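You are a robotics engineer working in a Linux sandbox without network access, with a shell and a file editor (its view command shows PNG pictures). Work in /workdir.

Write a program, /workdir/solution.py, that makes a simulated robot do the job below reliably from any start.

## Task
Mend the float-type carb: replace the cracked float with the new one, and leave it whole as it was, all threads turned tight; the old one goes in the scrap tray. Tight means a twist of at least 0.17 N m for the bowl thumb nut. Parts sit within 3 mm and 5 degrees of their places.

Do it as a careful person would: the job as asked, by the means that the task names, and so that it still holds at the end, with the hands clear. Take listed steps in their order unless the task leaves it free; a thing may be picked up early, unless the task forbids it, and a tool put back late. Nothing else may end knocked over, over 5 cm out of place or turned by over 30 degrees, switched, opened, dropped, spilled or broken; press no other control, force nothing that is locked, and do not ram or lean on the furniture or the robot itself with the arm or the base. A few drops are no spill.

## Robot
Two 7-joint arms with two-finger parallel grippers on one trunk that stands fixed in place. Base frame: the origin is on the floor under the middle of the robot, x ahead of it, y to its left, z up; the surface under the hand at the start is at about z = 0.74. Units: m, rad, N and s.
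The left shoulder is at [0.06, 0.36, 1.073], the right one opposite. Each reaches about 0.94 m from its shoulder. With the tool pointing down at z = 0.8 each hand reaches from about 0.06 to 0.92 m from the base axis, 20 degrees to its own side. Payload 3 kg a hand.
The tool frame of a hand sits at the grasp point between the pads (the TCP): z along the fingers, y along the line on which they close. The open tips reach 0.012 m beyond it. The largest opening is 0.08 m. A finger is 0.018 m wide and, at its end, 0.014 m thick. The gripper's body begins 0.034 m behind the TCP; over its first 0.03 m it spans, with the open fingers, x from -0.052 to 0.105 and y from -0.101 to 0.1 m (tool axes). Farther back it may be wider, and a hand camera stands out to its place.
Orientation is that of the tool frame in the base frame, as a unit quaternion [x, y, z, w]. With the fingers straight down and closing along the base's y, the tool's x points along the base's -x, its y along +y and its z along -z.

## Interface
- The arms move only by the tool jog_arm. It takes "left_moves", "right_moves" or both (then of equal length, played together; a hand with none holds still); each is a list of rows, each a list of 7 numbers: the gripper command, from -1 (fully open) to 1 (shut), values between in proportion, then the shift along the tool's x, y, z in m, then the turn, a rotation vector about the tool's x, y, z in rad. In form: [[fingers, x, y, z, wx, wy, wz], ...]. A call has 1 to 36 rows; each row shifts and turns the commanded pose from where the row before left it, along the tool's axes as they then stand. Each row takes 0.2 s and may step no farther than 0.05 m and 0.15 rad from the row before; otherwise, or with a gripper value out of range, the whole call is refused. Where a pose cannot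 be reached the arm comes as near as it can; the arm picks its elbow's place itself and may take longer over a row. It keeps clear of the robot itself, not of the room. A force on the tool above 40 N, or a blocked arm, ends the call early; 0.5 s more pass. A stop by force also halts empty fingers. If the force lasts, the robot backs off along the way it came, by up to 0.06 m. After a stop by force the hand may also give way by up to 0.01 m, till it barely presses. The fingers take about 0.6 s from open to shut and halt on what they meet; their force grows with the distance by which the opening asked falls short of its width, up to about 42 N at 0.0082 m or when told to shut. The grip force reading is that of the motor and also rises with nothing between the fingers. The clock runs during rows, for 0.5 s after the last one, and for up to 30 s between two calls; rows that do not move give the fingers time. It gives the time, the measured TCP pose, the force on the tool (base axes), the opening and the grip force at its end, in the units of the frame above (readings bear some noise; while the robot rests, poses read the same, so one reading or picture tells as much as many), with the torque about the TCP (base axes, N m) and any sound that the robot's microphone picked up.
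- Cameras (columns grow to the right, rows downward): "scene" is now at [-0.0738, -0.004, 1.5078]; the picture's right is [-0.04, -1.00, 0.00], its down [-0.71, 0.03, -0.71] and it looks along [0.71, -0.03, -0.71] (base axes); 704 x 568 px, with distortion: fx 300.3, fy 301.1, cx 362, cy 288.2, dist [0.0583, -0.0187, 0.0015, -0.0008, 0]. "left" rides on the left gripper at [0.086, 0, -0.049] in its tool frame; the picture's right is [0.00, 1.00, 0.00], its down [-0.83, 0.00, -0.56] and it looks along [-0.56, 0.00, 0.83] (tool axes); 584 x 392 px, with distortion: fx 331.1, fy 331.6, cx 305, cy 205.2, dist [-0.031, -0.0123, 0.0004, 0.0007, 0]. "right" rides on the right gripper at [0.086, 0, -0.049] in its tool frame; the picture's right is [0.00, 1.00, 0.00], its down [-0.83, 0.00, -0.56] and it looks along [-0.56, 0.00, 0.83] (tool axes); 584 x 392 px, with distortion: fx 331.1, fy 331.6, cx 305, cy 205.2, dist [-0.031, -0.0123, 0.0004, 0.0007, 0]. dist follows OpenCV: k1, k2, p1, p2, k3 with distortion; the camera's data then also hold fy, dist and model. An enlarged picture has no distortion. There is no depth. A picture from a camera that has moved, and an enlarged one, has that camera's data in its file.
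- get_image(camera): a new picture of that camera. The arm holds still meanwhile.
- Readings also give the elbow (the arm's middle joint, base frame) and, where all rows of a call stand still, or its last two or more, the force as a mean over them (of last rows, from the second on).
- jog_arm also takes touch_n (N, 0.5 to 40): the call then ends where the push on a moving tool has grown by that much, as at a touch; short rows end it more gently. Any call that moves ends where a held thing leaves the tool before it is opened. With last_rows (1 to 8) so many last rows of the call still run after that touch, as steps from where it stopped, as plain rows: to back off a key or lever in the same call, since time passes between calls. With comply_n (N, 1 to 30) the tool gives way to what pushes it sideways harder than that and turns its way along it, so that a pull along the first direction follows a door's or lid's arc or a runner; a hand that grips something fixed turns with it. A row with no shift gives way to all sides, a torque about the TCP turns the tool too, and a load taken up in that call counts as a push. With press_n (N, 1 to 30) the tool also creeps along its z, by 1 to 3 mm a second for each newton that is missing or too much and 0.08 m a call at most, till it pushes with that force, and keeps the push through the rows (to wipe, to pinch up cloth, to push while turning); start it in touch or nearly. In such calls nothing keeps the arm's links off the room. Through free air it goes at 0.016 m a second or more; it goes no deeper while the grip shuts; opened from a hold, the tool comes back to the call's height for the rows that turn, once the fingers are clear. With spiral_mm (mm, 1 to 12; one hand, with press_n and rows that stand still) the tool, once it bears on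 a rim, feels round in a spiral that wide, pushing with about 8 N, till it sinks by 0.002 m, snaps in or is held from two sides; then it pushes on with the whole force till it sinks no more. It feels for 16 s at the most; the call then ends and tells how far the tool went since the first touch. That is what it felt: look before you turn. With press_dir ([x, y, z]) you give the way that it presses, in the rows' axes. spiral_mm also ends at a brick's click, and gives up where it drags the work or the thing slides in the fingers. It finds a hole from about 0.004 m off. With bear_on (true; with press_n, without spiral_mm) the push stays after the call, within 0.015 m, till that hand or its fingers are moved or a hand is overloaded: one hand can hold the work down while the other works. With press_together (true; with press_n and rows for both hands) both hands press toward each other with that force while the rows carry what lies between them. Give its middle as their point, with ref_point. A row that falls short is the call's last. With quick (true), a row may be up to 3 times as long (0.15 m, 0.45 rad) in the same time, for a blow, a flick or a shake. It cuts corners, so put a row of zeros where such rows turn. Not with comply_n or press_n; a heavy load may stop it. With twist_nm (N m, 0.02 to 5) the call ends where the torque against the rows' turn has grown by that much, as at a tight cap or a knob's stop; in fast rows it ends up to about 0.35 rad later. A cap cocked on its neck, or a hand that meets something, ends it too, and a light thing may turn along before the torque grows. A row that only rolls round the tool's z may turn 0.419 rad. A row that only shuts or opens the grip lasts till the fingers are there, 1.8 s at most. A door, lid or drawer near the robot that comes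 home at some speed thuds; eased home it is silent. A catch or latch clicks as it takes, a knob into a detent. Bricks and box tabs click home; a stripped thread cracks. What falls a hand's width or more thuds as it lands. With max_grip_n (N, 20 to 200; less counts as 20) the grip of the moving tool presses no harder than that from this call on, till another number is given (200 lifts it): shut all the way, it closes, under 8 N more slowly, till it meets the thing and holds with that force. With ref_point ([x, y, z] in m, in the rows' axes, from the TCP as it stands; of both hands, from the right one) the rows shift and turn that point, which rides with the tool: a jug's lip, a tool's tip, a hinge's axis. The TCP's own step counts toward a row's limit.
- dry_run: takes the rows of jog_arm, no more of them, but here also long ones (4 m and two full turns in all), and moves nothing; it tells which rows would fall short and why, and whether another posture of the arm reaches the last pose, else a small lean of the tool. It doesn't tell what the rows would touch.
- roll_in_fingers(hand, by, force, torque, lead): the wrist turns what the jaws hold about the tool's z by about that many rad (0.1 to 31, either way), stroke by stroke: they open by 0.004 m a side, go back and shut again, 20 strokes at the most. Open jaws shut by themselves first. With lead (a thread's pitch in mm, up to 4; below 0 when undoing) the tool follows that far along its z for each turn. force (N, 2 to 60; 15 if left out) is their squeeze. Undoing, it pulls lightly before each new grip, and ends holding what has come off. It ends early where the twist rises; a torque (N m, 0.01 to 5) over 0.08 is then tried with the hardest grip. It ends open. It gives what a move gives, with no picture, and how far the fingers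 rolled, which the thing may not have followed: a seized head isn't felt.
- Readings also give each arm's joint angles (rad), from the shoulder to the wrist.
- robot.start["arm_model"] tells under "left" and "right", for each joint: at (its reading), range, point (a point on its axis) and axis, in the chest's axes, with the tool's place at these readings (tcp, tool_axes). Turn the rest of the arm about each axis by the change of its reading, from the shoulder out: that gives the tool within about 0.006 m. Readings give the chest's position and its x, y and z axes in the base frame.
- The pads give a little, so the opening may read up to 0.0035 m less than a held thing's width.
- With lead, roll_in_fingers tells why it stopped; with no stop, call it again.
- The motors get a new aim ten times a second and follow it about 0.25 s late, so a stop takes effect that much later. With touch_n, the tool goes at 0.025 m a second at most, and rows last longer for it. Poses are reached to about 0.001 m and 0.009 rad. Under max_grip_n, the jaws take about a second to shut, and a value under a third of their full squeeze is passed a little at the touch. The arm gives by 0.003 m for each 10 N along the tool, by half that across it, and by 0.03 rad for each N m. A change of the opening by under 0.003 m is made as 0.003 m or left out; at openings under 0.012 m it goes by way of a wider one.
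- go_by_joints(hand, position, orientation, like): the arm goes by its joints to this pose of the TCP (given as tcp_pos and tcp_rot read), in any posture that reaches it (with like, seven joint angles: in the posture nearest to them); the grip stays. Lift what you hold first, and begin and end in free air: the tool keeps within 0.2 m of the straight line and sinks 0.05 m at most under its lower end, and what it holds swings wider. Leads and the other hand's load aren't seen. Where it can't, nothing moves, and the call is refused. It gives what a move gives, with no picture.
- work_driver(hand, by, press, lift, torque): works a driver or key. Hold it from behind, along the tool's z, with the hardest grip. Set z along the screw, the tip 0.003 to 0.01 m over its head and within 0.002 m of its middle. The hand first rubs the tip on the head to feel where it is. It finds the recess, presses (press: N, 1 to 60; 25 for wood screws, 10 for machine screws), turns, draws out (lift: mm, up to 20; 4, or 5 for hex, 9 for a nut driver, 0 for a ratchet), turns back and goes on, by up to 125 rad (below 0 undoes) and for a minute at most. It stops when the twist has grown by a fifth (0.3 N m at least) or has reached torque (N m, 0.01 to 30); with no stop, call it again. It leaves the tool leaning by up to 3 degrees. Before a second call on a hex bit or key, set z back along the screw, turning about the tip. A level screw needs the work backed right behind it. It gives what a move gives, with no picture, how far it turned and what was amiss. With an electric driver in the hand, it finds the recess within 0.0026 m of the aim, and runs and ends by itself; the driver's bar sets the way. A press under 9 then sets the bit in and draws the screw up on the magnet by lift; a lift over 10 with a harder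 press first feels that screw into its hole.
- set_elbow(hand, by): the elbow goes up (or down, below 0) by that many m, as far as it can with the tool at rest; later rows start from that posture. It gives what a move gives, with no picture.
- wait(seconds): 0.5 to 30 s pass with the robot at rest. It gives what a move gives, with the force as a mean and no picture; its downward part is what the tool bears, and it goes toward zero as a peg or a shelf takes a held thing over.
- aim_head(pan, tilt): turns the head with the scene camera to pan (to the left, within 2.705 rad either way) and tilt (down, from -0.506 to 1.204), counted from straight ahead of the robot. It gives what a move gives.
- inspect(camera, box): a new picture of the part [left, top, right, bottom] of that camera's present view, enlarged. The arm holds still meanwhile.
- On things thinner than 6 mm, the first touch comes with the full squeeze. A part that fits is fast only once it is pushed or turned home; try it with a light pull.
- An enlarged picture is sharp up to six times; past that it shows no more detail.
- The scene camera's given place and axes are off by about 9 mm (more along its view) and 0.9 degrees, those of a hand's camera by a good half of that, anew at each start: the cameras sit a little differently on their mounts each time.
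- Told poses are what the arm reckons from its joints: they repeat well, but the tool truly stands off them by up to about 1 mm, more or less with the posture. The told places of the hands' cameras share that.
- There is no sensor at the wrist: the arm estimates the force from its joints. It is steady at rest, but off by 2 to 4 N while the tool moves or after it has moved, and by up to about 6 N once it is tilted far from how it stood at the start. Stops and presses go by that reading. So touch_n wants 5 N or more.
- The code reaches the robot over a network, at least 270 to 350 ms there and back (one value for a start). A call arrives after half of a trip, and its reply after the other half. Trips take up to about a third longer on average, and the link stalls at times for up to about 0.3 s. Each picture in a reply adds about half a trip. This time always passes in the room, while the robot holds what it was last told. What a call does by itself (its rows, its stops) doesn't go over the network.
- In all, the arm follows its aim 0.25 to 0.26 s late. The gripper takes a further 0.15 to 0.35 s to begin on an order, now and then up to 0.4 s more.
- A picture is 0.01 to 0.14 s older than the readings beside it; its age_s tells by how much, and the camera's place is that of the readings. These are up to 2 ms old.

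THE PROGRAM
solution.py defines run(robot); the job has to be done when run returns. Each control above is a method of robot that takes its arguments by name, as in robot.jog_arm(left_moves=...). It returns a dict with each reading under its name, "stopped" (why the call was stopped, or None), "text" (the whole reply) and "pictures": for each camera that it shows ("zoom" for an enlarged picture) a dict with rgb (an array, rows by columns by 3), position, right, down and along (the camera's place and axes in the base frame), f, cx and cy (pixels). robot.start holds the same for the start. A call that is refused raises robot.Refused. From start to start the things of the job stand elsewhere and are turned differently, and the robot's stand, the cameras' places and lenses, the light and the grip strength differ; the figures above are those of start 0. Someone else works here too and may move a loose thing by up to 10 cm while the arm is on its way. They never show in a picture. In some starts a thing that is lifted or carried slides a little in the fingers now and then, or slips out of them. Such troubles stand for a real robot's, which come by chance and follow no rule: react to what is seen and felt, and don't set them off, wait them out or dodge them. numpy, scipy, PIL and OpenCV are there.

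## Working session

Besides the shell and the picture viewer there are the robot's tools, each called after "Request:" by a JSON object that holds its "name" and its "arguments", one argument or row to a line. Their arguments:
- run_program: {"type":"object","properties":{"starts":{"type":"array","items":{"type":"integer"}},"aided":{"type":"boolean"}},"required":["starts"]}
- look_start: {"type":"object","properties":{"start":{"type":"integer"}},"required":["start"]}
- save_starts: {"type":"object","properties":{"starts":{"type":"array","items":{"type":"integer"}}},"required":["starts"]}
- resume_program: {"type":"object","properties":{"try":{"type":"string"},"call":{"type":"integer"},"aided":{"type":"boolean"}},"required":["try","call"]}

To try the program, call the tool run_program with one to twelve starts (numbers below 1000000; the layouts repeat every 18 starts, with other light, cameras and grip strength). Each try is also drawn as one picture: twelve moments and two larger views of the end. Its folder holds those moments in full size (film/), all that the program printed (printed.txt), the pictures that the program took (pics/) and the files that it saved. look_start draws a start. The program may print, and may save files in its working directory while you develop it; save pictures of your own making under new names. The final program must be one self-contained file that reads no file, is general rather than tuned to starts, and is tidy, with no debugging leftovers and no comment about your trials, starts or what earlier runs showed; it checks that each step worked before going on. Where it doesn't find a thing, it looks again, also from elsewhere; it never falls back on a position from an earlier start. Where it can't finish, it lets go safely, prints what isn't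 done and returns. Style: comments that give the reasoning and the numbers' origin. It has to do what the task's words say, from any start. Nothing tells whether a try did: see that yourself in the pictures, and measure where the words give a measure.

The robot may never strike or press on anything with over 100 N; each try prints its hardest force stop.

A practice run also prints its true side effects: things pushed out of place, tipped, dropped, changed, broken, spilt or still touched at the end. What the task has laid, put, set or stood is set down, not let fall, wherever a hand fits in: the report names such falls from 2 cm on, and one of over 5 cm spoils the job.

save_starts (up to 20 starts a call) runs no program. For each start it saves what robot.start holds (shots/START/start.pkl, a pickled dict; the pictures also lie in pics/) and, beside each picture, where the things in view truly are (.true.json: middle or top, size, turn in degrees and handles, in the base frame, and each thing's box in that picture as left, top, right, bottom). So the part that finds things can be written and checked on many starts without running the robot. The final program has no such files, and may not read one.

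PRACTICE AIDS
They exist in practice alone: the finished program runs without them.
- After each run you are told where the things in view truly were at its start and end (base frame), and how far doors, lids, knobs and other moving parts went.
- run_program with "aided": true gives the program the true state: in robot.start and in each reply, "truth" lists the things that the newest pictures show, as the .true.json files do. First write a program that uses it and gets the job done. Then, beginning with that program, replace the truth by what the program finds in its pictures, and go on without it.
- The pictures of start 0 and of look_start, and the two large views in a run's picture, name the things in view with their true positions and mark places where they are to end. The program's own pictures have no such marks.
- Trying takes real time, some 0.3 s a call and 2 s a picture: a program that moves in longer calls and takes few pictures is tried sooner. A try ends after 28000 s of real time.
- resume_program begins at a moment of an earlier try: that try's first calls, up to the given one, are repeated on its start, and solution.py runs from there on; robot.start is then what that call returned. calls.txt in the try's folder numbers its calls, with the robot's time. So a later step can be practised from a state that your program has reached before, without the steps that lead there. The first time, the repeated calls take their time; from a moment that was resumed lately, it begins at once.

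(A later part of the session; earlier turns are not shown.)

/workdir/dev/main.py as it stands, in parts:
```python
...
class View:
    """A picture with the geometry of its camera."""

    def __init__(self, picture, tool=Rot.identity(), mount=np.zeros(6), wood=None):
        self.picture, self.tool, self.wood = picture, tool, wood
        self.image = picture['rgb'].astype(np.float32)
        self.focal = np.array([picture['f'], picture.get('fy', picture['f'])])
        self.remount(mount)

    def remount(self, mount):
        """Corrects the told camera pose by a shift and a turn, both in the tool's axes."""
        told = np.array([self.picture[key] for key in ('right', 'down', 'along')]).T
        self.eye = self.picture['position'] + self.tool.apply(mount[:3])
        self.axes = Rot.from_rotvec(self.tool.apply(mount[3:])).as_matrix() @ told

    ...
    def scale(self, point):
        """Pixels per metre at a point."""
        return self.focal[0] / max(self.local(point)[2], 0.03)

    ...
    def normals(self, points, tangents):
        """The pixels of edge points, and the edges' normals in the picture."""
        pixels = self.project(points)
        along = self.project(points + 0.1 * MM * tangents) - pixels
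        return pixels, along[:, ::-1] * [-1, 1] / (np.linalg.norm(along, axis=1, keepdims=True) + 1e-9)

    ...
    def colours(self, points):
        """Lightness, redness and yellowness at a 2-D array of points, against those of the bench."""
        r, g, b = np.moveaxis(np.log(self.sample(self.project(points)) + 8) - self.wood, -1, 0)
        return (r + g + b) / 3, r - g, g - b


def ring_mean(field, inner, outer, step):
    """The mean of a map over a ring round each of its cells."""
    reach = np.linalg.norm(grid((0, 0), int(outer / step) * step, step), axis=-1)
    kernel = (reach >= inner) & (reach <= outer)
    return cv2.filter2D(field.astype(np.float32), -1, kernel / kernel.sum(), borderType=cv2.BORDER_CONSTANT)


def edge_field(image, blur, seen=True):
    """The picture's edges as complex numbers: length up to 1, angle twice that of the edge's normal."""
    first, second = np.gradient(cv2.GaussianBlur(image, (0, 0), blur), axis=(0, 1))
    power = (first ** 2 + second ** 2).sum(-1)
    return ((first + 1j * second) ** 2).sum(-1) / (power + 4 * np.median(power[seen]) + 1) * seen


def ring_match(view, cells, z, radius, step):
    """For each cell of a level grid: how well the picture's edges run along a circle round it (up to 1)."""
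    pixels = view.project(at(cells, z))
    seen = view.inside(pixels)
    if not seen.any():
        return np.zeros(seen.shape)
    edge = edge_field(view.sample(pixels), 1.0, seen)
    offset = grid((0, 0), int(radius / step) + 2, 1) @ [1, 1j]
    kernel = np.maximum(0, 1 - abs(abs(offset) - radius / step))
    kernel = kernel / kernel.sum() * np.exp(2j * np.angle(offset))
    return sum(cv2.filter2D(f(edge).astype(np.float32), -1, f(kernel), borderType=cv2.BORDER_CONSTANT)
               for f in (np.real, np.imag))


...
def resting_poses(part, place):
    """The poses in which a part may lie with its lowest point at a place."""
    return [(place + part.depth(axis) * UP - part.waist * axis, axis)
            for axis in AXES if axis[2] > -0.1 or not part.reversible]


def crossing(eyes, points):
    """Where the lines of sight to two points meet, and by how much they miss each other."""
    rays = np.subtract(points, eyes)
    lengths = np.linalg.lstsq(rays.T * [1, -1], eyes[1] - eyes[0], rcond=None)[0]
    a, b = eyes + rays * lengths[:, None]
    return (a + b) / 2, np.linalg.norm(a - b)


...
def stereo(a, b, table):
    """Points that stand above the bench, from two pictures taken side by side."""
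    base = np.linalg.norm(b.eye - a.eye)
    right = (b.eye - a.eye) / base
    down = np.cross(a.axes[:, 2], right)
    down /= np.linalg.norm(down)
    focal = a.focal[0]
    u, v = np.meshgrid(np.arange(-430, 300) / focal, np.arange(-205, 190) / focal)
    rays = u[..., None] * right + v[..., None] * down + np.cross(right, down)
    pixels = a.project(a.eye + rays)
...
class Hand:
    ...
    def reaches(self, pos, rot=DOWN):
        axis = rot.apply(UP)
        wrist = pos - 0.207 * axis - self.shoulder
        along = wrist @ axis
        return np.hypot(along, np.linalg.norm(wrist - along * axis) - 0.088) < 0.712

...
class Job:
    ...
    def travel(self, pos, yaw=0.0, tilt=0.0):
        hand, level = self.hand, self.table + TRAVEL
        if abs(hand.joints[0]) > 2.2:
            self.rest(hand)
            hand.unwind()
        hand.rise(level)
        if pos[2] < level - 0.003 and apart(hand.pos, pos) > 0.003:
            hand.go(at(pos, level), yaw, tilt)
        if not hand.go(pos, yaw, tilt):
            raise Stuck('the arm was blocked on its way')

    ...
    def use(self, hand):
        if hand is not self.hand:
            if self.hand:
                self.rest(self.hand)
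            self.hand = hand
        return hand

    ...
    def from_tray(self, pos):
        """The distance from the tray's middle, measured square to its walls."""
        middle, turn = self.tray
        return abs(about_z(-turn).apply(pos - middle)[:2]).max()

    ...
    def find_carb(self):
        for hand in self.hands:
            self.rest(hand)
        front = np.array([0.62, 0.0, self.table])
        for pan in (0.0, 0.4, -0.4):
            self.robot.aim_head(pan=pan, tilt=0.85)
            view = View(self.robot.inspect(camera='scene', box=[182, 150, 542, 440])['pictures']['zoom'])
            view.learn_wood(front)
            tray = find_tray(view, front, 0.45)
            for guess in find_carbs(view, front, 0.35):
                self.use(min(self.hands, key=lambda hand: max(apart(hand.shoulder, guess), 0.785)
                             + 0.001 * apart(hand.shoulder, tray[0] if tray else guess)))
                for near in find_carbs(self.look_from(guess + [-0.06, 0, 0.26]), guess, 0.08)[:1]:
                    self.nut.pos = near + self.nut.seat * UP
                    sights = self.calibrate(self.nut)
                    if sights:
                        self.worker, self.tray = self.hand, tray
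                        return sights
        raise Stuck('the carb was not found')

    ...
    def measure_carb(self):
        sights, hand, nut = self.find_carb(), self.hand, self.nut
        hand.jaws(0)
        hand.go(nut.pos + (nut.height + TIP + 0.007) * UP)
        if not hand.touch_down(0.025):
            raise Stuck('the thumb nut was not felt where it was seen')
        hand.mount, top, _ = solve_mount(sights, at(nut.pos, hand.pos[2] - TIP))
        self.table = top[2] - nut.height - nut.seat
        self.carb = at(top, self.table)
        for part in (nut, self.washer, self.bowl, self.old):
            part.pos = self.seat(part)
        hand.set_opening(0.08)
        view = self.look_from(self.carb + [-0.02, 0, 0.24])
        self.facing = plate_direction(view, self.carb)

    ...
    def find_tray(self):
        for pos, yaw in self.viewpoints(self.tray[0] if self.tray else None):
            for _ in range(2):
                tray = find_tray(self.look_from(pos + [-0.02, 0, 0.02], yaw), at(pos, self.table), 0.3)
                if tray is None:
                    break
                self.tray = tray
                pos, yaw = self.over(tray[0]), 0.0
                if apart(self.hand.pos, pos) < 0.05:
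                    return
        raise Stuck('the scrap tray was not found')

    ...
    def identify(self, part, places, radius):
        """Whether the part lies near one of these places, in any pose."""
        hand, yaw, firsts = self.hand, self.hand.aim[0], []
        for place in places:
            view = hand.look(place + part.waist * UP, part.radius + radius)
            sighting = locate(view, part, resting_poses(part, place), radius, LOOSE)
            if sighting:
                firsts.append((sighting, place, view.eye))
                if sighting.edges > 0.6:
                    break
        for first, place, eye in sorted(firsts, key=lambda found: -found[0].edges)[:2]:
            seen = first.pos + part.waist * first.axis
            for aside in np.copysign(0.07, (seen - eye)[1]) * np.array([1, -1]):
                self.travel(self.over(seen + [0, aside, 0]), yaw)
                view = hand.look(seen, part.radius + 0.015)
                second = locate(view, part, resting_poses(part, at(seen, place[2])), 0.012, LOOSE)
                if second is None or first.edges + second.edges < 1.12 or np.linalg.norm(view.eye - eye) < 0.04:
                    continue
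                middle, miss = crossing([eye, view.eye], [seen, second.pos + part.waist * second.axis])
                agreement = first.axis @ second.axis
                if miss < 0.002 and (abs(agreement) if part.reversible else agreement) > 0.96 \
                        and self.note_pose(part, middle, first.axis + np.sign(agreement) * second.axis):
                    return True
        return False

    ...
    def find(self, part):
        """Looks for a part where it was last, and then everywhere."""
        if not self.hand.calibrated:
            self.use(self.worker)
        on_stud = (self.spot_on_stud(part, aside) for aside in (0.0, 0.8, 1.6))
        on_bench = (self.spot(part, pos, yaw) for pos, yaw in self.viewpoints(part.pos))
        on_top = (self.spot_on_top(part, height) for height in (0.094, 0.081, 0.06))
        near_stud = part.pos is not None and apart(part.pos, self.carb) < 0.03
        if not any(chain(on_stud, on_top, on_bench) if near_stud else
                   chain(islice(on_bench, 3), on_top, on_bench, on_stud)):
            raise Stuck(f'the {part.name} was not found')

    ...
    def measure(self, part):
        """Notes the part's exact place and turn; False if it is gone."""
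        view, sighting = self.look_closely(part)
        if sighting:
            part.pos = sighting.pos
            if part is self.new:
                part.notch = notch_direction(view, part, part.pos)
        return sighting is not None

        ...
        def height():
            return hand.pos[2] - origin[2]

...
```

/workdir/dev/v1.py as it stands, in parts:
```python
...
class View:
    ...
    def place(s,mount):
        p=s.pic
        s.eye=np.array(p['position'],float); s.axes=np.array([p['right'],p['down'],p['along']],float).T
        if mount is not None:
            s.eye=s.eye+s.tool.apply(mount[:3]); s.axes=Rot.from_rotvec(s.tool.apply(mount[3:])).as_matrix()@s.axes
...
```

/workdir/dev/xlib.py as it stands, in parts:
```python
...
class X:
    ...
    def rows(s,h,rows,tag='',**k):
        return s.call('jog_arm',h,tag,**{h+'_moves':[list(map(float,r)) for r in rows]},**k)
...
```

```bash
mkdir -p /workdir/dev/p; cd /workdir/dev/p; cat > 1.py <<'E'
"""Replaces the cracked float of a float-type carb.

The carb is bolted to the bench with its stud pointing up. On the stud sit, from below, the float (its notch over a
key), the bowl, a fibre washer and the thumb nut. The program takes them off, lays the cracked float in the scrap tray
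and builds the stack up again with the new float.

Every step is the same loop (Job.bring): look where the part is, make one try at moving it, look again. So a part that
slips, lands on its side or is moved by someone needs no plan of its own: it is found and taken once more.

Units are m, rad and N, in the base frame. Figures of the robot (sizes of the hand, limits of a row, errors of the
cameras and of the force) come from its description. Sizes of the carb, its parts and the tray are measured on those
things. Their places are found anew with the cameras, and the bench's height by touch.
"""
from contextlib import suppress
from dataclasses import dataclass
from itertools import chain, cycle, islice, product
from typing import Callable, Optional

import cv2
import numpy as np
from scipy.optimize import least_squares
from scipy.spatial import KDTree
from scipy.spatial.transform import Rotation as Rot

MM = 0.001
UP = np.array([0.0, 0.0, 1.0])
DOWN = Rot.from_quat([0, 1, 0, 0])  # fingers straight down and closing along y; this is yaw 0

# The hand.
TIP = 0.0123  # the fingertips' reach beyond the TCP
TRAVEL = 0.16  # the TCP's height over the bench on its way: the held bowl hangs 0.03 lower, the carb is 0.114 tall
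TILTS = (-0.5, 0.87)  # at more lean the camera (below 0) or the gripper's body would meet the bench before the fingers
TOUCH = 8  # a push that counts as a touch: twice the 4 N by which the force of a moving tool can be off

# The carb, in heights over the bench.
STUD_TIP = 0.108
THREAD_START = 0.1065  # the foot of the nut when it rests on the first thread
KEY_TOP = 0.078
TUBE_TOP = 0.095  # the tube round the stud, which guides the float
PITCH = 0.001  # M6
PLATE = (-0.042, 0.046, 0.060, 0.006)  # its base plate: rear and front edge from the stud, half width, thickness

TRAY_SIDE, TRAY_RIM, TRAY_FLOOR = 0.098, 0.028, 0.004


class Stuck(Exception):
    """A step that cannot be finished."""


class Dropped(Exception):
    """The held part has left the fingers."""


# ---------------------------------------------------------------- geometry

def ramp(value, zero, one):
    """A soft threshold, from 0 at one value to 1 at the other."""
    return np.clip((value - zero) / (one - zero), 0, 1)


def wrap(angle):
    return (angle + np.pi) % (2 * np.pi) - np.pi


def about_z(angle):
    return Rot.from_rotvec(np.multiply.outer(angle, UP))


def leaning(direction, angle):
    """The turn that leans the vertical by an angle toward a direction."""
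    return Rot.from_rotvec(angle * np.array([-np.sin(direction), np.cos(direction), 0]))


def frame_of(axis):
    """The least turn that takes the vertical to an axis."""
    return leaning(np.arctan2(axis[1], axis[0]), np.arccos(np.clip(axis[2], -1, 1)))


def orientation(yaw, tilt=0.0):
    """The tool's orientation. It tilts about the closing line, so both fingertips stay equally high."""
    return about_z(yaw) * DOWN * Rot.from_rotvec([0, tilt, 0])


def at(xy, z):
    """The same places at a height z."""
    xy = np.asarray(xy, float)[..., :2]
    return np.concatenate([xy, np.full(xy.shape[:-1] + (1,), z)], -1)


def apart(a, b):
    """The distance as seen from above."""
    return np.linalg.norm(np.asarray(a)[..., :2] - np.asarray(b)[..., :2], axis=-1)


def grid(centre, half, step):
    a = np.arange(-half, half + step / 2, step)
    return np.stack(np.meshgrid(centre[0] + a, centre[1] + a, indexing='ij'), -1)


def circle(radius, count=36):
    a = np.linspace(0, 2 * np.pi, count, endpoint=False)
    return radius * np.c_[np.cos(a), np.sin(a), 0 * a]


def polyline(corners, step):
    """Points along a chain of straight edges, and the edges' directions there."""
    points, tangents = [], []
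    for a, b in zip(np.array(corners[:-1], float), np.array(corners[1:], float)):
        length = np.linalg.norm(b - a)
        points.append(np.linspace(a, b, int(length / step) + 2))
        tangents.append(np.tile((b - a) / length, (len(points[-1]), 1)))
    return np.concatenate(points), np.concatenate(tangents)


def rectangle(x0, x1, half_y, z):
    return [(x0, -half_y, z), (x1, -half_y, z), (x1, half_y, z), (x0, half_y, z), (x0, -half_y, z)]


# ---------------------------------------------------------------- the parts

# Colours are log ratios less those of the bench's wood in the same camera (View.colours), which cancels the camera's
# brightness and cast. Each limit lies between a material and the nearest other one: wood is (0, 0), the washer and
# the tray are over 0.45 redder, brass is over 0.35 yellower, and the cracked float is only a little redder.

def is_white(light, red, yellow):
    return ramp(red + yellow, -0.08, -0.22) * ramp(red, 0.1, 0.0)


def is_red(light, red, yellow):
    return ramp(red, 0.25, 0.45) * ramp(yellow - red, 0.0, -0.3)


def is_brass(light, red, yellow):
    return ramp(yellow, 0.15, 0.35) * ramp(red, 0.6, 0.45)


def is_shiny_brass(light, red, yellow):
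    """Brass, or its glare, which is bright and pale."""
    return np.maximum(is_brass(light, red, yellow), ramp(light, 0.2, 0.4) * ramp(yellow - red, -0.05, 0.05))


def is_brown(light, red, yellow):
    return ramp(red, 0.03, 0.1) * ramp(red, 0.4, 0.3) * ramp(yellow - red, 0.15, 0.08)


# How a corner of a profile shows in a picture: only as a silhouette, wherever it is in sight, or too weakly to use.
SMOOTH, SHARP, FAINT = 0, 1, 2


@dataclass(eq=False)
class Part:
    """A part that is round about its bore: its shape, and what is known of its place."""
    name: str
    profile: np.ndarray  # corners of the half section from foot to top: radius and height in mm, and kind
    rings: tuple  # the circles that show best from above: radius and height in mm
    colour: Callable
    reversible: bool  # it is the same either way up
    width: float  # the opening that is read when it is held: its diameter, less what the pads give
    grip: float  # the TCP's height over its foot; the fingertips stay clear of what it stands on
    seat: float  # its foot's height over the bench when it is mounted
    guided: float  # the most of that height at which the stud or the tube still keeps it centred
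    pos: Optional[np.ndarray] = None  # the middle of its foot
    heading: float = 0.0  # the direction of the side that belongs over the key; on a float, that is the notch
    disturbed: bool = False  # it may have tipped, so one look from above is not enough

    def __post_init__(self):
        self.axis = UP
        self.profile = np.array(self.profile) * [MM, MM, 1]
        self.rings = np.array(self.rings) * MM
        self.radius, self.height = self.profile[:, :2].max(0)
        self.band = self.profile[self.profile[:, 0] == self.radius, 1]  # the heights between which it is widest
        self.waist = self.band.mean()
        self.opening = self.width + 0.014  # 7 mm a side cover the error of a look and the 3 mm steps of the jaws

    @property
    def upright(self):
        return self.axis is UP

    @property
    def middle(self):
        return self.pos + self.waist * self.axis

    @property
    def base(self):
        """The place under the middle, as low as the part reaches."""
        return self.middle - self.depth(self.axis) * UP

    @property
    def top(self):
        """The place over the middle, as high as the part reaches."""
        return self.middle + self.depth(-self.axis) * UP

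    def depth(self, axis):
        """How far the part reaches below its middle when its axis points that way."""
        r, z, _ = self.profile.T
        return (r * np.hypot(*axis[:2]) - (z - self.waist) * axis[2]).max()

    def outline(self, eye):
        """Points (1.2 mm apart) and directions of the edges that an eye sees; all in the part's own frame."""
        run = np.diff(self.profile[:, :2], axis=0)
        normals = np.r_[[[0, 0]], run[:, ::-1] * [1, -1], [[0, 0]]]
        edges = []
        # A corner's circle is a silhouette where just one of its two faces is turned to the eye.
        for i, (r, z, kind) in enumerate(self.profile):
            out = circle(1, max(40, int(2 * np.pi * r / (1.2 * MM))))
            ring = r * out + z * UP
            a, b = (((eye - ring) * (n[0] * out + n[1] * UP)).sum(1) > 0 for n in normals[i:i + 2])
            seen = ((a | b) if kind == SHARP else (a ^ b)) & (kind != FAINT)
            edges.append((ring[seen], np.cross(UP, out[seen])))
        # A cylindrical face adds the two straight flanks that the line of sight grazes.
        for (r, low, _), (out, up) in zip(self.profile, run):
            if out == 0 and up > 3 * MM:
                flank, along = polyline([(r, 0, low), (r, 0, low + up)], 1.2 * MM)
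                aside = np.arccos(min(r / (np.hypot(*eye[:2]) + 1e-9), 1))
                edges += [(about_z(np.arctan2(eye[1], eye[0]) + a).apply(flank), along) for a in (-aside, aside)]
        # What lies behind the widest band is hidden by it.
        points, tangents = map(np.concatenate, zip(*edges))
        rays = eye - points
        share = (np.linspace(*(self.band + [0.5 * MM, -0.5 * MM]), 5)[:, None] - points[:, 2]) / (rays[:, 2] + 1e-9)
        hidden = ((share > 0) & (apart(points + share[..., None] * rays, [0, 0]) < self.radius - 0.5 * MM)).any(0)
        return points[~hidden], tangents[~hidden]


def make_parts():
    nut = Part('thumb nut',
               profile=[(3.3, 0, SHARP), (6.3, 0, SHARP), (6.3, 5, FAINT), (12.1, 5, SHARP), (12.1, 14, SHARP),
                        (3.3, 14, SHARP)],
               rings=((12.1, 14), (3.3, 14)), colour=is_shiny_brass, reversible=False,
               width=0.0232, grip=0.0135, seat=0.100, guided=STUD_TIP)
    washer = Part('fibre washer',
                  profile=[(3.3, 0, SHARP), (9.8, 0, SHARP), (9.8, 4, SHARP), (3.3, 4, SHARP)],
                  rings=((9.8, 4), (3.3, 4)), colour=is_red, reversible=True,
                  width=0.0187, grip=TIP, seat=0.0965, guided=STUD_TIP)
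    bowl = Part('float bowl',
                profile=[(23.7, 0, SHARP), (26.7, 0, SHARP), (26.7, 32.1, SMOOTH), (26.2, 33.8, SMOOTH),
                         (25, 35, SMOOTH), (23.3, 35.5, SMOOTH), (6, 35.5, FAINT), (6, 38, FAINT), (3.7, 38, SHARP)],
                rings=((26.4, 33), (3.7, 38)), colour=is_shiny_brass, reversible=False,
                width=0.0529, grip=0.030, seat=0.058, guided=STUD_TIP - 0.035)
    old, new = (Part(name,
                     profile=[(7, 1.7, SHARP), (8.7, 0, FAINT), (18.3, 0, SMOOTH), (20, 1.7, SMOOTH),
                              (20, 17.3, SMOOTH), (18.3, 19, SMOOTH), (8.7, 19, FAINT), (7, 17.3, SHARP)],
                     rings=((19.5, 18), (7, 17.3)), colour=colour, reversible=True,
                     width=0.0387, grip=0.020, seat=0.062, guided=TUBE_TOP)
                for name, colour in (('cracked float', is_brown), ('new float', is_white)))
    return nut, washer, bowl, old, new


E
cat > 2.py <<'E'
# ---------------------------------------------------------------- seeing

class View:
    """A picture with the geometry of its camera."""

    def __init__(self, picture, tool=Rot.identity(), mount=np.zeros(6), wood=None):
        self.picture, self.tool, self.wood = picture, tool, wood
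        self.image = picture['rgb'].astype(np.float32)
        self.focal = np.array([picture['f'], picture.get('fy', picture['f'])])
        self.remount(mount)

    def remount(self, mount):
        """Corrects the told camera pose by a shift and a turn, both in the tool's axes."""
        told = np.array([self.picture[key] for key in ('right', 'down', 'along')]).T
        self.eye = self.picture['position'] + self.tool.apply(mount[:3])
        self.axes = Rot.from_rotvec(self.tool.apply(mount[3:])).as_matrix() @ told

    def local(self, points):
        return (points - self.eye) @ self.axes

    def scale(self, point):
        """Pixels per metre at a point."""
        return self.focal[0] / max(self.local(point)[2], 0.03)

    def project(self, points):
        """OpenCV's lens model. Rays far outside the picture are clipped, as the distortion would fold them back in."""
        local = self.local(points)
        x, y = (np.clip(local[..., i] / np.maximum(local[..., 2], MM), -1.6, 1.6) for i in (0, 1))
        k1, k2, p1, p2, k3 = self.picture.get('dist', [0] * 5)
        rr = x * x + y * y
        k = 1 + rr * (k1 + rr * (k2 + rr * k3))
        bent = np.stack([x * k + 2 * p1 * x * y + p2 * (rr + 2 * x * x),
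                         y * k + 2 * p2 * x * y + p1 * (rr + 2 * y * y)], -1)
        return bent * self.focal + [self.picture['cx'], self.picture['cy']]

    def inside(self, pixels, margin=2):
        return ((pixels > margin) & (pixels < np.array(self.image.shape[1::-1]) - 1 - margin)).all(-1)

    def sample(self, pixels, image=None):
        """The picture, or another image of its size, at a 2-D array of pixels."""
        return cv2.remap(self.image if image is None else image, pixels.astype(np.float32), None,
                         cv2.INTER_LINEAR, borderMode=cv2.BORDER_REPLICATE)

    def normals(self, points, tangents):
        """The pixels of edge points, and the edges' normals in the picture."""
        pixels = self.project(points)
        along = self.project(points + 0.1 * MM * tangents) - pixels
        return pixels, along[:, ::-1] * [-1, 1] / (np.linalg.norm(along, axis=1, keepdims=True) + 1e-9)

    def learn_wood(self, around):
        """Most of the bench is bare, so the median colour round a place is that of its wood."""
        pixels = self.project(at(grid(around, 0.25, 0.005), around[2]))
        self.wood = np.median(np.log(self.sample(pixels) + 8)[self.inside(pixels)], axis=0)

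    def colours(self, points):
        """Lightness, redness and yellowness at a 2-D array of points, against those of the bench."""
        # The 8 grey levels keep the grain of dark pixels out of the ratios.
        r, g, b = np.moveaxis(np.log(self.sample(self.project(points)) + 8) - self.wood, -1, 0)
        return (r + g + b) / 3, r - g, g - b


def ring_mean(field, inner, outer, step):
    """The mean of a map over a ring round each of its cells."""
    reach = np.linalg.norm(grid((0, 0), int(outer / step) * step, step), axis=-1)
    kernel = (reach >= inner) & (reach <= outer)
    return cv2.filter2D(field.astype(np.float32), -1, kernel / kernel.sum(), borderType=cv2.BORDER_CONSTANT)


def edge_field(image, blur, seen=True):
    """The picture's edges as complex numbers: length up to 1, angle twice that of the edge's normal.

    Doubling the angle makes it the same whichever side is darker. All edges that are well over the grain (the median
    gradient) count alike, since a brass part on wood has far less contrast than a shadow.
    """
    first, second = np.gradient(cv2.GaussianBlur(image, (0, 0), blur), axis=(0, 1))
    power = (first ** 2 + second ** 2).sum(-1)
    return ((first + 1j * second) ** 2).sum(-1) / (power + 4 * np.median(power[seen]) + 1) * seen


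def ring_match(view, cells, z, radius, step):
    """For each cell of a level grid: how well the picture's edges run along a circle round it (up to 1)."""
    pixels = view.project(at(cells, z))
    seen = view.inside(pixels)
    if not seen.any():
        return np.zeros(seen.shape)
    edge = edge_field(view.sample(pixels), 1.0, seen)
    offset = grid((0, 0), int(radius / step) + 2, 1) @ [1, 1j]
    kernel = np.maximum(0, 1 - abs(abs(offset) - radius / step))
    kernel = kernel / kernel.sum() * np.exp(2j * np.angle(offset))
    return sum(cv2.filter2D(f(edge).astype(np.float32), -1, f(kernel), borderType=cv2.BORDER_CONSTANT)
               for f in (np.real, np.imag))


def peaks(score, cells, count, spacing):
    """The highest values of a map and their cells, at least a spacing apart."""
    score = score.copy()
    for _ in range(count):
        best = np.unravel_index(score.argmax(), score.shape)
        yield score[best], cells[best]
        score[apart(cells, cells[best]) < spacing] = -1


@dataclass
class Sighting:
    """A part's pose in one picture, with the shares of its outline, of its bore and of its face that fit there."""
    pos: np.ndarray
    axis: np.ndarray
    edges: float
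    hole: float
    colour: float


# How far a fit is expected to move a part from its first pose: along x, y and z, and in lean about x and y.
FIXED = 1e-5
STANDING = (3 * MM, 3 * MM, FIXED, FIXED, FIXED)  # on a floor of known height
UPRIGHT = (3 * MM, 3 * MM, 3 * MM, FIXED, FIXED)
ON_STUD = (0.4 * MM, 0.4 * MM, MM, 0.03, 0.03)  # the play of a bore on the stud
LOOSE = (3 * MM, 3 * MM, 2 * MM, 0.1, 0.1)

# Axes all round the sphere, about 20 degrees apart: a fit bridges half of that.
AXES = [leaning(direction, np.radians(degrees)).apply(UP)
        for degrees, count in ((0, 1), (18, 6), (40, 12), (65, 18), (90, 24), (115, 18), (140, 12), (162, 6), (180, 1))
        for direction in np.linspace(0, 2 * np.pi, count, endpoint=False)]


def fit(view, part, pos, spread, axis=UP):
    """Draws the part's outline onto the picture's edges, and tells how well it lies there."""
    frame, waist = frame_of(axis), part.waist * UP
    points, tangents = part.outline(frame.inv().apply(view.eye - pos))
    tangents, middle = frame.apply(tangents), pos + part.waist * axis
    # Lengths in the picture go in units of a pixel or of 0.45 mm, as the profiles are no truer than that.
    unit = max(1.0, 0.45 * MM * view.scale(middle))
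    image = cv2.GaussianBlur(view.image, (0, 0), 0.7 * unit)
    prior = np.array(spread, float) ** -2

    def placed(pose, local):
        return middle + pose[:3] + (frame * Rot.from_rotvec([*pose[3:], 0])).apply(local - waist)

    pose, row = np.zeros(5), np.arange(len(points))
    for window in (3.0, 2.0, 1.5, 1.5):
        # Each point looks across the outline for a strong edge near by; a parabola gives its exact offset.
        pixels, normals = view.normals(placed(pose, points), tangents)
        slope = np.stack([((view.project(placed(pose + 1e-5 * e, points)) - pixels) * normals).sum(1) / (1e-5 * unit)
                          for e in np.eye(5)], 1)
        steps = np.arange(-window - 1, window + 1.1, 0.5)
        strips = view.sample(pixels[:, None] + unit * steps[:, None] * normals[:, None], image)
        edge = np.linalg.norm(np.gradient(strips, 0.5, axis=1), axis=2)
        inner = edge[:, 1:-1]
        summit = (inner >= edge[:, :-2]) & (inner > edge[:, 2:])
        merit = summit * np.sqrt(inner) * np.exp(-0.5 * (steps[1:-1] / window) ** 2)
        best = merit.argmax(1) + 1
        before, peak, after = (edge[row, best + i] for i in (-1, 0, 1))
        offset = steps[best] + 0.25 * (before - after) / np.minimum(before - 2 * peak + after, -1e-6)
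        seen = view.inside(pixels)
        trust = seen * (merit.max(1) > 0) * peak ** 2 / (peak ** 2 + 3 ** 2)  # 3 grey levels a unit are only grain
        # Least squares that shed the points on shadows and highlights. Neighbours share their errors: 9 count as one.
        change = np.zeros(5)
        for tolerance in np.geomspace(window, 0.7, 6):
            weight = trust / (1 + ((offset - slope @ change) / tolerance) ** 2) ** 2 / 9
            change = np.linalg.solve(slope.T @ (weight[:, None] * slope) + np.diag(prior),
                                     slope.T @ (weight * offset) - prior * pose)
        pose = pose + change

    # A point fits if its edge is within a unit of the outline and runs along it, not across it.
    close = np.exp(-(offset - slope @ change) ** 4)
    found, along = pixels + unit * offset[:, None] * normals, unit * normals[:, ::-1] * [-1, 1]
    ahead, behind = view.sample(np.stack([found + 0.5 * along, found - 0.5 * along]), image)
    askew = ((ahead - behind) ** 2).sum(1)
    match = trust * close * np.maximum(peak ** 2 - askew, 0) / (peak ** 2 + askew + 1e-6)
    edges = match.sum() / max(seen.sum(), len(seen) / 2)
    hole = match[apart(points, [0, 0]) < part.profile[-1, 0] + 0.1 * MM]
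    # The colour is taken on a circle between bore and rim, on the upper side.
    face = placed(pose, circle(0.7 * part.radius) + waist + 0.8 * axis[2] * (part.band[1] * UP - waist))
    shown = view.inside(view.project(face))
    colour = (part.colour(*view.colours(face[None]))[0] * shown).sum() / max(shown.sum(), 1)
    foot = placed(pose, np.zeros(3))
    return Sighting(foot, placed(pose, UP) - foot, edges, hole.mean() if len(hole) > 30 else edges, colour)


def best_of(sightings, least=0.55, hole_weight=0.0):
    """The best sighting with enough of its outline on edges, or None; wood grain alone fits about a third of one.

    The colour has to fit too. Glare bleaches a face, so the clearer the outline is, the less colour is asked for.
    """
    return max((s for s in sightings if s.edges > least and s.colour > np.interp(s.edges, [0.6, 0.72], [0.4, 0.1])),
               key=lambda s: s.edges + hole_weight * (s.hole - s.edges), default=None)


def guesses(view, part, around, radius, allowed):
    """The likeliest places for the foot of an upright part within a radius of a place, by its rings."""
    cells = grid(around, radius + part.radius, MM)
    score = np.mean([ring_match(view, cells, around[2] + height, r, MM) for r, height in part.rings], 0)
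    score *= (apart(cells, around) <= radius) & allowed(cells)
    return [at(xy, around[2]) for value, xy in peaks(score, cells, 8, 0.005) if value > 0.25]


def patches(view, part, around, radius, allowed):
    """The likeliest places for a part in any pose: patches of its colour that end not far beyond its size."""
    step = part.radius / 8
    cells = grid(around, radius, step)
    points = at(cells, around[2] + part.waist)
    colour = part.colour(*view.colours(points)) * view.inside(view.project(points))
    score = (ring_mean(colour, 0, 0.8 * part.radius, step) * allowed(cells)
             * (1 - ring_mean(colour, 1.4 * part.radius, 1.9 * part.radius, step)) ** 2)
    return [at(xy, around[2]) for value, xy in peaks(score, cells, 4, 2 * part.radius) if value > 0.3]


def locate(view, part, poses, radius, spread):
    """The part in one of these poses (foot and axis), shifted sideways by up to a radius; or None."""
    field = edge_field(view.image, max(0.7, 0.6 * MM * view.scale(poses[0][0])))
    field = np.dstack([field.real, field.imag]).astype(np.float32)
    shifts = at(grid((0, 0), radius, MM), 0).reshape(-1, 3)
    # Sliding each outline over the picture is cheap; only the ten best matches are fitted.
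    found = []
    for pos, axis in poses:
        frame, middle = frame_of(axis), pos + part.waist * axis
        points, tangents = part.outline(frame.inv().apply(view.eye - pos))
        pixels, normals = view.normals(pos + frame.apply(points), frame.apply(tangents))
        doubled = (normals @ [1j, 1]) ** 2
        samples = view.sample(pixels + (view.project(middle + shifts) - view.project(middle))[:, None], field)
        score = (samples[..., 0] @ doubled.real + samples[..., 1] @ doubled.imag) / len(pixels)
        found += [(value, pos + shift, axis) for value, shift in peaks(score, shifts, 3, 0.003)]
    sightings = [fit(view, part, pos, spread, axis) for _, pos, axis in sorted(found, key=lambda f: -f[0])[:10]]
    if spread is not LOOSE:
        return best_of(sightings, 0.45)
    # Upside down a part has nearly the same silhouette; where its bore lies tells the two apart.
    sightings += [fit(view, part, s.pos + part.height * s.axis, spread, -s.axis) for s in sightings]
    return best_of((fit(view, part, s.pos, spread, s.axis) for s in sightings), 0.45, hole_weight=0.4)


def resting_poses(part, place):
    """The poses in which a part may lie with its lowest point at a place."""
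    return [(place + part.depth(axis) * UP - part.waist * axis, axis)
            for axis in AXES if axis[2] > -0.1 or not part.reversible]


def crossing(eyes, points):
    """Where the lines of sight to two points meet, and by how much they miss each other."""
    rays = np.subtract(points, eyes)
    lengths = np.linalg.lstsq(rays.T * [1, -1], eyes[1] - eyes[0], rcond=None)[0]
    a, b = eyes + rays * lengths[:, None]
    return (a + b) / 2, np.linalg.norm(a - b)


def notch_direction(view, part, pos):
    """The direction of a float's notch: a slot 9.6 mm wide that runs from the rim in to a radius of 13.3 mm."""
    corners = [(0.019, 0.0048), (0.0133, 0.0048), (0.0133, -0.0048), (0.019, -0.0048)]
    points, tangents = polyline(at(corners, part.band[1]), MM)
    image = cv2.GaussianBlur(view.image, (0, 0), max(0.8, 0.3 * MM * view.scale(pos)))

    def match(angle):
        turn = about_z(angle)
        pixels, normals = view.normals(pos + turn.apply(points), turn.apply(tangents))
        ahead, behind = view.sample(np.stack([pixels + normals, pixels - normals]), image)
        return (np.sqrt(np.linalg.norm(ahead - behind, axis=1)) * view.inside(pixels)).mean()

    return max(np.radians(np.arange(0, 360, 0.5)), key=match)


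def plate_direction(view, carb):
    """The direction of the carb's front, the end toward the robot: the turn at which the plate's borders fit."""
    corners, offsets = rectangle(*PLATE), np.arange(-6, 6.1, 0.5)[:, None, None] * MM

    def match(angle):
        # Each border may lie 6 mm off, so only its direction counts. Steps in light are capped against highlights.
        score = 0.0
        for border in zip(corners, corners[1:]):
            points, tangents = (about_z(angle).apply(a) for a in polyline(border, 2 * MM))
            light = view.colours(carb + points + offsets * np.cross(tangents, UP))[0]
            score += np.clip(light[2:] - light[:-2], 0, 0.6).mean(1).max()
        return score

    return max(np.radians(np.arange(90, 270, 0.5)), key=match)


def find_carbs(view, around, half):
    """Places that look like the carb, best first: a brass bowl 0.08 up, over a black plate, amid bare wood."""
    step = 0.002
    cells = grid(around, half + 0.1, step)
    light, red, yellow = view.colours(at(cells, around[2]))
    seen = view.inside(view.project(at(cells, around[2])))
    plate = ramp(light, -0.4, -0.7) * ramp(red, 0.25, 0.1) * seen
    wood = ramp(abs(red), 0.15, 0.08) * ramp(abs(yellow), 0.25, 0.15) * ramp(light, -0.7, -0.4) * seen
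    bowl = is_brass(*view.colours(at(cells, around[2] + 0.08)))
    # The rings follow the radii of the bowl (0.027) and of the plate (0.042 to its edge, 0.076 to its corner).
    score = (ring_mean(plate, 0.03, 0.055, step) * ring_mean(wood, 0.08, 0.1, step)
             * ring_mean(bowl, 0, 0.025, step) * (apart(cells, around) < half))
    return [at(xy, around[2]) for value, xy in peaks(score, cells, 3, 0.08) if value > 0.03]


def find_tray(view, around, half):
    """Middle and turn of the red square tray that is nearest to a place, or None."""
    cells = grid(around, half, 0.002)
    rim = at(cells, around[2] + TRAY_RIM)
    seen = view.inside(view.project(rim))
    red = ((is_red(*view.colours(rim)) > 0.5) & seen).astype(np.uint8)
    red = cv2.morphologyEx(red, cv2.MORPH_OPEN, np.ones((2, 2)))
    found = []
    for contour in cv2.findContours(red, cv2.RETR_EXTERNAL, cv2.CHAIN_APPROX_NONE)[0]:
        corners = cells[contour[:, 0, 1], contour[:, 0, 0]].astype(np.float32)
        middle, sides, degrees = cv2.minAreaRect(corners)
        # From aside, the outer wall makes the patch longer than the rim by up to one and a half times its height.
        if 0.085 < min(sides) and max(sides) < 0.14 and cv2.contourArea(corners) > 0.6 * TRAY_SIDE ** 2:
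            found.append((at(middle, around[2]), np.radians(degrees)))
    return min(found, key=lambda tray: apart(tray[0], around), default=None)


def bare_room(view, cells, z, step):
    """For each cell: how far bare bench reaches round it, that is wood's colour with no sharp edge in it."""
    points = at(cells, z)
    light, red, yellow = (cv2.GaussianBlur(c, (0, 0), 1.0) for c in view.colours(points))
    bare = ((np.hypot(*np.gradient(light)) < 0.05) & (abs(red) < 0.15) & (abs(yellow) < 0.25) & (light > -0.8)
            & view.inside(view.project(points)))
    return cv2.distanceTransform(np.pad(bare, 1).astype(np.uint8), cv2.DIST_L2, 5)[1:-1, 1:-1] * step


def stereo(a, b, table):
    """Points that stand above the bench, from two pictures taken side by side."""
    # Both are redrawn with their rows along the baseline, with 128 more columns on the left for the matcher's search.
    base = np.linalg.norm(b.eye - a.eye)
    right = (b.eye - a.eye) / base
    down = np.cross(a.axes[:, 2], right)
    down /= np.linalg.norm(down)
    focal = a.focal[0]
    u, v = np.meshgrid(np.arange(-430, 300) / focal, np.arange(-205, 190) / focal)
    rays = u[..., None] * right + v[..., None] * down + np.cross(right, down)
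    pixels = a.project(a.eye + rays)
    pair = a.sample(pixels).astype(np.uint8), b.sample(b.project(b.eye + rays)).astype(np.uint8)
    # Shifts of 16 to 128 pixels are 0.8 to 0.1 m at a baseline of 0.04. P1 and P2 are OpenCV's advice for 7 by 7.
    matcher = cv2.StereoSGBM_create(16, 112, 7, P1=1200, P2=4800, disp12MaxDiff=1, uniquenessRatio=10,
                                    speckleWindowSize=120, speckleRange=2, mode=cv2.STEREO_SGBM_MODE_HH)
    shift = matcher.compute(*pair) / 16
    points = a.eye + rays * (focal * base / np.maximum(shift, 1))[..., None]

    def detail(image):
        return cv2.blur(abs(cv2.GaussianBlur(image, (0, 0), 1.2) - cv2.GaussianBlur(image, (0, 0), 5)).mean(2), (7, 7))

    # A point is kept only if it explains the second picture clearly better than flat bench or the robot's own
    # fingers would. The commonest height is the bench's, which takes out the error of the baseline.
    own = a.sample(pixels)
    on_bench = a.eye + rays * ((table - a.eye[2]) / rays[..., 2:])
    matched, as_bench = (detail(own - b.sample(b.project(places))) for places in (points, on_bench))
    as_finger = detail(own - b.sample(pixels))
    valid = (shift > 16) & a.inside(pixels) & b.inside(b.project(points))
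    counts, levels = np.histogram(points[valid, 2] - table, np.arange(-0.02, 0.021, 0.002))
    points = points[valid & (matched < 0.6 * detail(own)) & (np.minimum(as_bench, as_finger) > 1.5 * matched + 0.8)]
    points[:, 2] -= levels[counts.argmax()] + 0.001
    # One pixel of shift is 8 mm in depth, so lower things cannot be told from the bench. Lone points are mismatches.
    points = points[(points[:, 2] > table + 0.012) & (points[:, 2] < table + 0.2)]
    boxes, counts = np.unique(np.round(points / 0.006), axis=0, return_counts=True)
    points = boxes[counts >= 6] * 0.006
    return points[KDTree(points).query_ball_point(points, 0.013, return_length=True) >= 4]


def solve_mount(sights, top):
    """From one point seen in several poses: the camera's true mount, the point's place, and the worst misfit.

    The point's height is taken as given. Misfits count in expected errors: the mount's are those of the description,
    and a fit is good to 0.15 mm across the view and to 3 % along it.
    """
    def misfit(x):
        errors = [x[:3] / 0.008, x[3:6] / 0.01]
        for view, seen in sights:
            view.remount(x[:6])
            due = view.local(at(x[6:], top[2]))
            errors += [(due[:2] - seen[:2] * due[2] / seen[2]) / (0.15 * MM), [(due[2] - seen[2]) / (0.03 * due[2])]]
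        return np.concatenate(errors)

    result = least_squares(misfit, np.r_[np.zeros(6), top[:2]], x_scale=MM, loss='soft_l1')
    return result.x[:6], at(result.x[6:], top[2]), abs(result.fun[6:]).max()


E
cd ..; python - <<'E'
import numpy as np
from main import *
print(rectangle(0.0133, 0.019, 0.0048, 0.0173)[2:] + [(0.019, -0.0048, 0.0173)])
E
```

```text
[(0.019, 0.0048, 0.0173), (0.0133, 0.0048, 0.0173), (0.0133, -0.0048, 0.0173), (0.019, -0.0048, 0.0173)]
```

```bash
cd /workdir/dev/p; sed -i "s/Misfits count in expected errors: the mount's are those of the description,/Misfits count in expected errors: the mount's follow the description,/" 2.py
cat > 3.py <<'E'
# ---------------------------------------------------------------- moving

def clearance(points, pos, rot, opening):
    """The least distance from the points to the hand, on its way in along the fingers; below 0 they are inside it."""
    x, y, z = rot.inv().apply(points[apart(points, pos) < 0.25] - pos).T
    jaw = opening / 2
    # Boxes in the tool's axes that are open to the back: x from, x to, half width in y, front face in z.
    boxes = ((-0.009, 0.009, jaw + 0.015, TIP),  # fingertips, and the gap that they close over
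             (-0.012, 0.012, jaw + 0.027, -0.004),  # the fingers' roots
             (-0.028, 0.028, 0.102, -0.034),  # the gripper's body
             (-0.052, 0, 0.016, -0.043),  # the stub at its back
             (0.072, 0.108, 0.014, -0.048),  # camera
             (0, 0.108, 0.014, -0.066),  # the camera's bracket
             (-0.05, 0.05, 0.05, -0.11))  # wrist
    least = 1.0
    for x0, x1, half_y, front in boxes:
        gap = np.stack([np.maximum(x0 - x, x - x1), abs(y) - half_y, z - front])
        distance = np.linalg.norm(np.maximum(gap, 0), axis=0) + np.minimum(gap.max(0), 0)
        least = distance.min(initial=least)
    return least


def finger_depth(tilt):
    """How far the lowest corner of a finger, which is 0.018 wide, lies under the TCP."""
    return TIP * np.cos(tilt) + 0.009 * abs(np.sin(tilt))


def grasp_point(part, yaw, tilt):
    """Where the TCP goes to take a part. A tipped one is taken with its middle 5 mm behind the fingertips."""
    if part.upright:
        return part.pos + (part.grip - TIP + finger_depth(tilt)) * UP
    pos = part.middle - (TIP - 0.005) * orientation(yaw, tilt).apply(UP)
    return at(pos, max(pos[2], part.base[2] + finger_depth(tilt) + MM))


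def best_release(part, axis):
    """For a part held with that axis: the quarter turns off upright at which it can be set down, and the tilt.

    The hand tilts through only 1.4 rad, so a part that lies upside down is righted by way of its side. The last
    0.25 rad the part tips by itself when it is let go.
    """
    upright = np.arctan2(axis[0], -axis[2])
    for quarters in (0, 1, -1, 2):
        for flip in (0, np.pi)[:1 + part.reversible]:
            wanted = wrap(upright + flip + quarters * np.pi / 2)
            if TILTS[0] - 0.25 < wanted < TILTS[1] + 0.25:
                return abs(quarters), round(np.clip(wanted, *TILTS), 3)


class Hand:
    """One arm with its gripper and camera."""

    def __init__(self, robot, name):
        self.robot, self.name = robot, name
        self.side = 1 if name == 'left' else -1
        self.reading = start = robot.start
        self.shoulder = np.add(start['chest position'], start['arm_model'][name]['point'][0])
        # The last joint turns through 5.7 rad; 4.8 of that are free wherever the arm points at the bench.
        self.yaws = sorted((1.0 * self.side, -3.8 * self.side))
        self.aim = (self.yaw, 0.0)  # the yaw and tilt last asked for
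        self.fingers, self.load = -1.0, None
        self.mount, self.calibrated, self.wood = np.zeros(6), False, None
        self.asides = cycle((0.0, 0.45, -0.45))  # each new try at calibrating looks from other sides, out of the glare
        self.lens = dict(start['pictures'][name])
        self.lens['position'] = self.lens['position'] - self.pos
        self.lens_rot = self.rot

    @property
    def pos(self):
        return np.array(self.reading[self.name + '_tcp_pos'])

    @property
    def rot(self):
        return Rot.from_quat(self.reading[self.name + '_tcp_rot'])

    @property
    def yaw(self):
        x, y, _ = self.rot.apply([0, 1, 0])
        return self.unwrapped(np.arctan2(-x, y))

    @property
    def width(self):
        return self.reading[self.name + '_gripper_width']

    @property
    def joints(self):
        return self.reading[self.name + '_joint angles']

    def unwrapped(self, yaw):
        """The same direction, counted from the middle of the wrist's turn."""
        return np.mean(self.yaws) + wrap(yaw - np.mean(self.yaws))

    def within_turn(self, yaw):
        """The same direction as a yaw that the wrist can take near the middle of the bench, or None."""
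        yaw = self.unwrapped(yaw)
        return yaw if self.yaws[0] - 0.3 <= yaw <= self.yaws[1] + 0.3 else None

    def reaches(self, pos, rot=DOWN):
        """By the arm's model: the wrist's centre is 0.207 behind the TCP and 0.088 aside, 0.72 from the shoulder."""
        axis = rot.apply(UP)
        wrist = pos - 0.207 * axis - self.shoulder
        along = wrist @ axis
        return np.hypot(along, np.linalg.norm(wrist - along * axis) - 0.088) < 0.712

    def nearest(self, pos):
        """The point, drawn in toward the shoulder till it is in reach."""
        pos = np.array(pos)
        while not self.reaches(pos) and apart(pos, self.shoulder) > 0.5:
            pos[:2] += 0.005 * (self.shoulder - pos)[:2] / apart(pos, self.shoulder)
        return pos

    def holds(self, part):
        """The parts differ in width by over 4 mm, and the reading of a held one varies by under 1 mm."""
        return abs(self.width - part.width) < 0.002

    def call(self, tool, **arguments):
        """Every move goes through here, so that a part that slips is noticed at once."""
        self.reading = getattr(self.robot, tool)(**arguments)
        if self.load and not self.holds(self.load):
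            self.load = None
            raise Dropped
        return self.reading

    def moves(self, rows):
        return {self.name + '_moves': [[self.fingers, *map(float, row)] for row in rows]}

    def play(self, rows, **options):
        """Plays rows of shift and turn, 36 to a call; False if they were stopped."""
        return not any(self.call('jog_arm', **self.moves(rows[first:first + 36]), **options)['stopped']
                       for first in range(0, len(rows), 36))

    def route(self, pos, yaw, tilt, pace=0.04, turn=0.145):
        """The rows that lead straight to a pose, each within the limits of 0.05 m and 0.15 rad."""
        swing = yaw - self.yaw
        upright = about_z(-self.yaw) * self.rot
        lean = (upright.inv() * orientation(0.0, tilt)).as_rotvec()
        way = pos - self.pos
        # Poses are reached to 1 mm and 0.009 rad; to chase less than that would only jiggle the held part.
        way[abs(way) < 0.5 * MM] = 0
        lean[abs(lean) < 0.007] = 0
        swing *= abs(swing) > 0.007
        count = int(max(np.linalg.norm(way) / pace, (abs(swing) + np.linalg.norm(lean)) / turn)) + 1
        share = np.linspace(0, 1, count + 1)
        rots = about_z(self.yaw + share * swing) * upright * Rot.from_rotvec(np.outer(share, lean))
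        back = rots[:-1].inv()
        return np.c_[back.apply(way / count), (back * rots[1:]).as_rotvec()]

    def can_go(self, pos, yaw, tilt):
        return 'fall short' not in self.robot.dry_run(**self.moves(self.route(pos, yaw, tilt, 0.08, 0.3)))['text']

    def go(self, pos, yaw=None, tilt=0.0, pace=0.04, **options):
        """Goes straight to a pose; with no yaw it keeps the last aim. False if it was stopped."""
        if yaw is not None:
            self.aim = (yaw, tilt)
        return self.play(self.route(pos, *self.aim, pace), **options)

    def feel_to(self, pos):
        """Goes there unless something is in the way. One stop may be noise in the force, but two are a thing."""
        for _ in range(2):
            if self.go(pos, touch_n=TOUCH) or np.linalg.norm(self.pos - pos) < MM:
                return True
        return False

    def touch_down(self, depth, force=6):
        """Sinks till it touches. At 6 mm a second, the arm's lag of 0.25 s adds only 5 N to the push."""
        return not self.go(self.pos - depth * UP, pace=1.2 * MM, touch_n=force)

    def settle(self, pos):
        """Gets to within 0.3 mm of a point. The arm ignores steps under 1 mm, so it goes by way of a point 3 mm off."""
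        back = self.rot.inv()
        for _ in range(6):
            error = pos - self.pos
            off = abs(error) > 0.3 * MM
            if not off.any():
                break
            self.play(np.c_[back.apply([3 * MM * off, (0.7 * error - 3 * MM) * off]), np.zeros((2, 3))])

    def rise(self, z):
        if self.pos[2] < z - 0.003:
            self.go(at(self.pos, z))

    def unwind(self):
        """Takes up the same pose in a posture like the one that the arm began with."""
        self.call('go_by_joints', hand=self.name, position=self.pos.tolist(), orientation=self.rot.as_quat().tolist(),
                  like=self.robot.start[self.name + '_joint angles'])

    def set_opening(self, opening):
        """The fingers take up this opening, of 0.08 at most, during the next move."""
        self.fingers = float(np.clip(1 - opening / 0.04, -1, 1))

    def jaws(self, opening, **options):
        """Opens or shuts the fingers, with the arm at rest."""
        self.load = None
        self.set_opening(opening)
        self.play(np.zeros((2, 6)), **options)

    def roll(self, angle, pitch=0.0, pace=0.4, **options):
        """Turns clockwise about the fingers' axis, following a thread of that pitch. False if it was stopped."""
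        count = int(np.ceil(abs(angle) / pace - 1e-6)) or 1
        done = self.play([[0, 0, pitch * angle / count / (2 * np.pi), 0, 0, angle / count]] * count, **options)
        self.aim = (self.yaw, 0.0)
        return done

    def look(self, point=None, half=None):
        """The camera's whole picture, or an enlarged one that reaches that far round a point."""
        if point is None:
            picture = self.robot.get_image(camera=self.name)['pictures'][self.name]
        else:
            turn = self.rot * self.lens_rot.inv()
            lens = {**self.lens, **{key: turn.apply(self.lens[key]) for key in ('position', 'right', 'down', 'along')}}
            lens['position'] = lens['position'] + self.pos
            whole = View(lens, self.rot, self.mount)
            size = np.array(whole.image.shape[1::-1])
            # Of the picture's 392 rows, 100 to 260 are taken: an enlargement of 4 to 1.5 times.
            reach = np.clip(half * whole.scale(point), 50, 130) * np.array([size[0] / size[1], 1])
            middle = np.clip(whole.project(point), reach, size - reach)
            box = [int(v) for v in (*(middle - reach), *(middle + reach))]
            picture = self.robot.inspect(camera=self.name, box=box)['pictures']['zoom']
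        return View(picture, self.rot, self.mount, self.wood)


E
cat > 4.py <<'E'
# ---------------------------------------------------------------- the job

@dataclass
class Hold:
    """How a part sits in the fingers: its middle and axis in the tool's frame, and its heading from the tool's yaw."""
    middle: np.ndarray
    axis: np.ndarray
    heading: float


# The poses for calibrating: half turns of yaw, and where the part's top lies in the tool's frame. Turning round the
# part shows the camera's sideways error; looking from far, near and aside tells its shift from its turn.
CALIBRATION = ((0, 0, 0, 0.1), (0.5, 0, 0, 0.1), (1, 0, 0, 0.13), (1, 0.05, 0.05, 0.035), (1, 0.05, -0.05, 0.035),
               (1, 0, 0, 0.024), (0.5, 0, 0, 0.024), (0, 0, 0, 0.024))


class Job:
    """What is known of the bench, and the work on it. One hand moves at a time, while the other rests aside."""

    def __init__(self, robot):
        self.robot = robot
        self.hands = [Hand(robot, 'right'), Hand(robot, 'left')]
        self.parts = self.nut, self.washer, self.bowl, self.old, self.new = make_parts()
        self.table = 0.74  # the description's figure, till the true height has been felt
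        self.hand = None  # the hand in use
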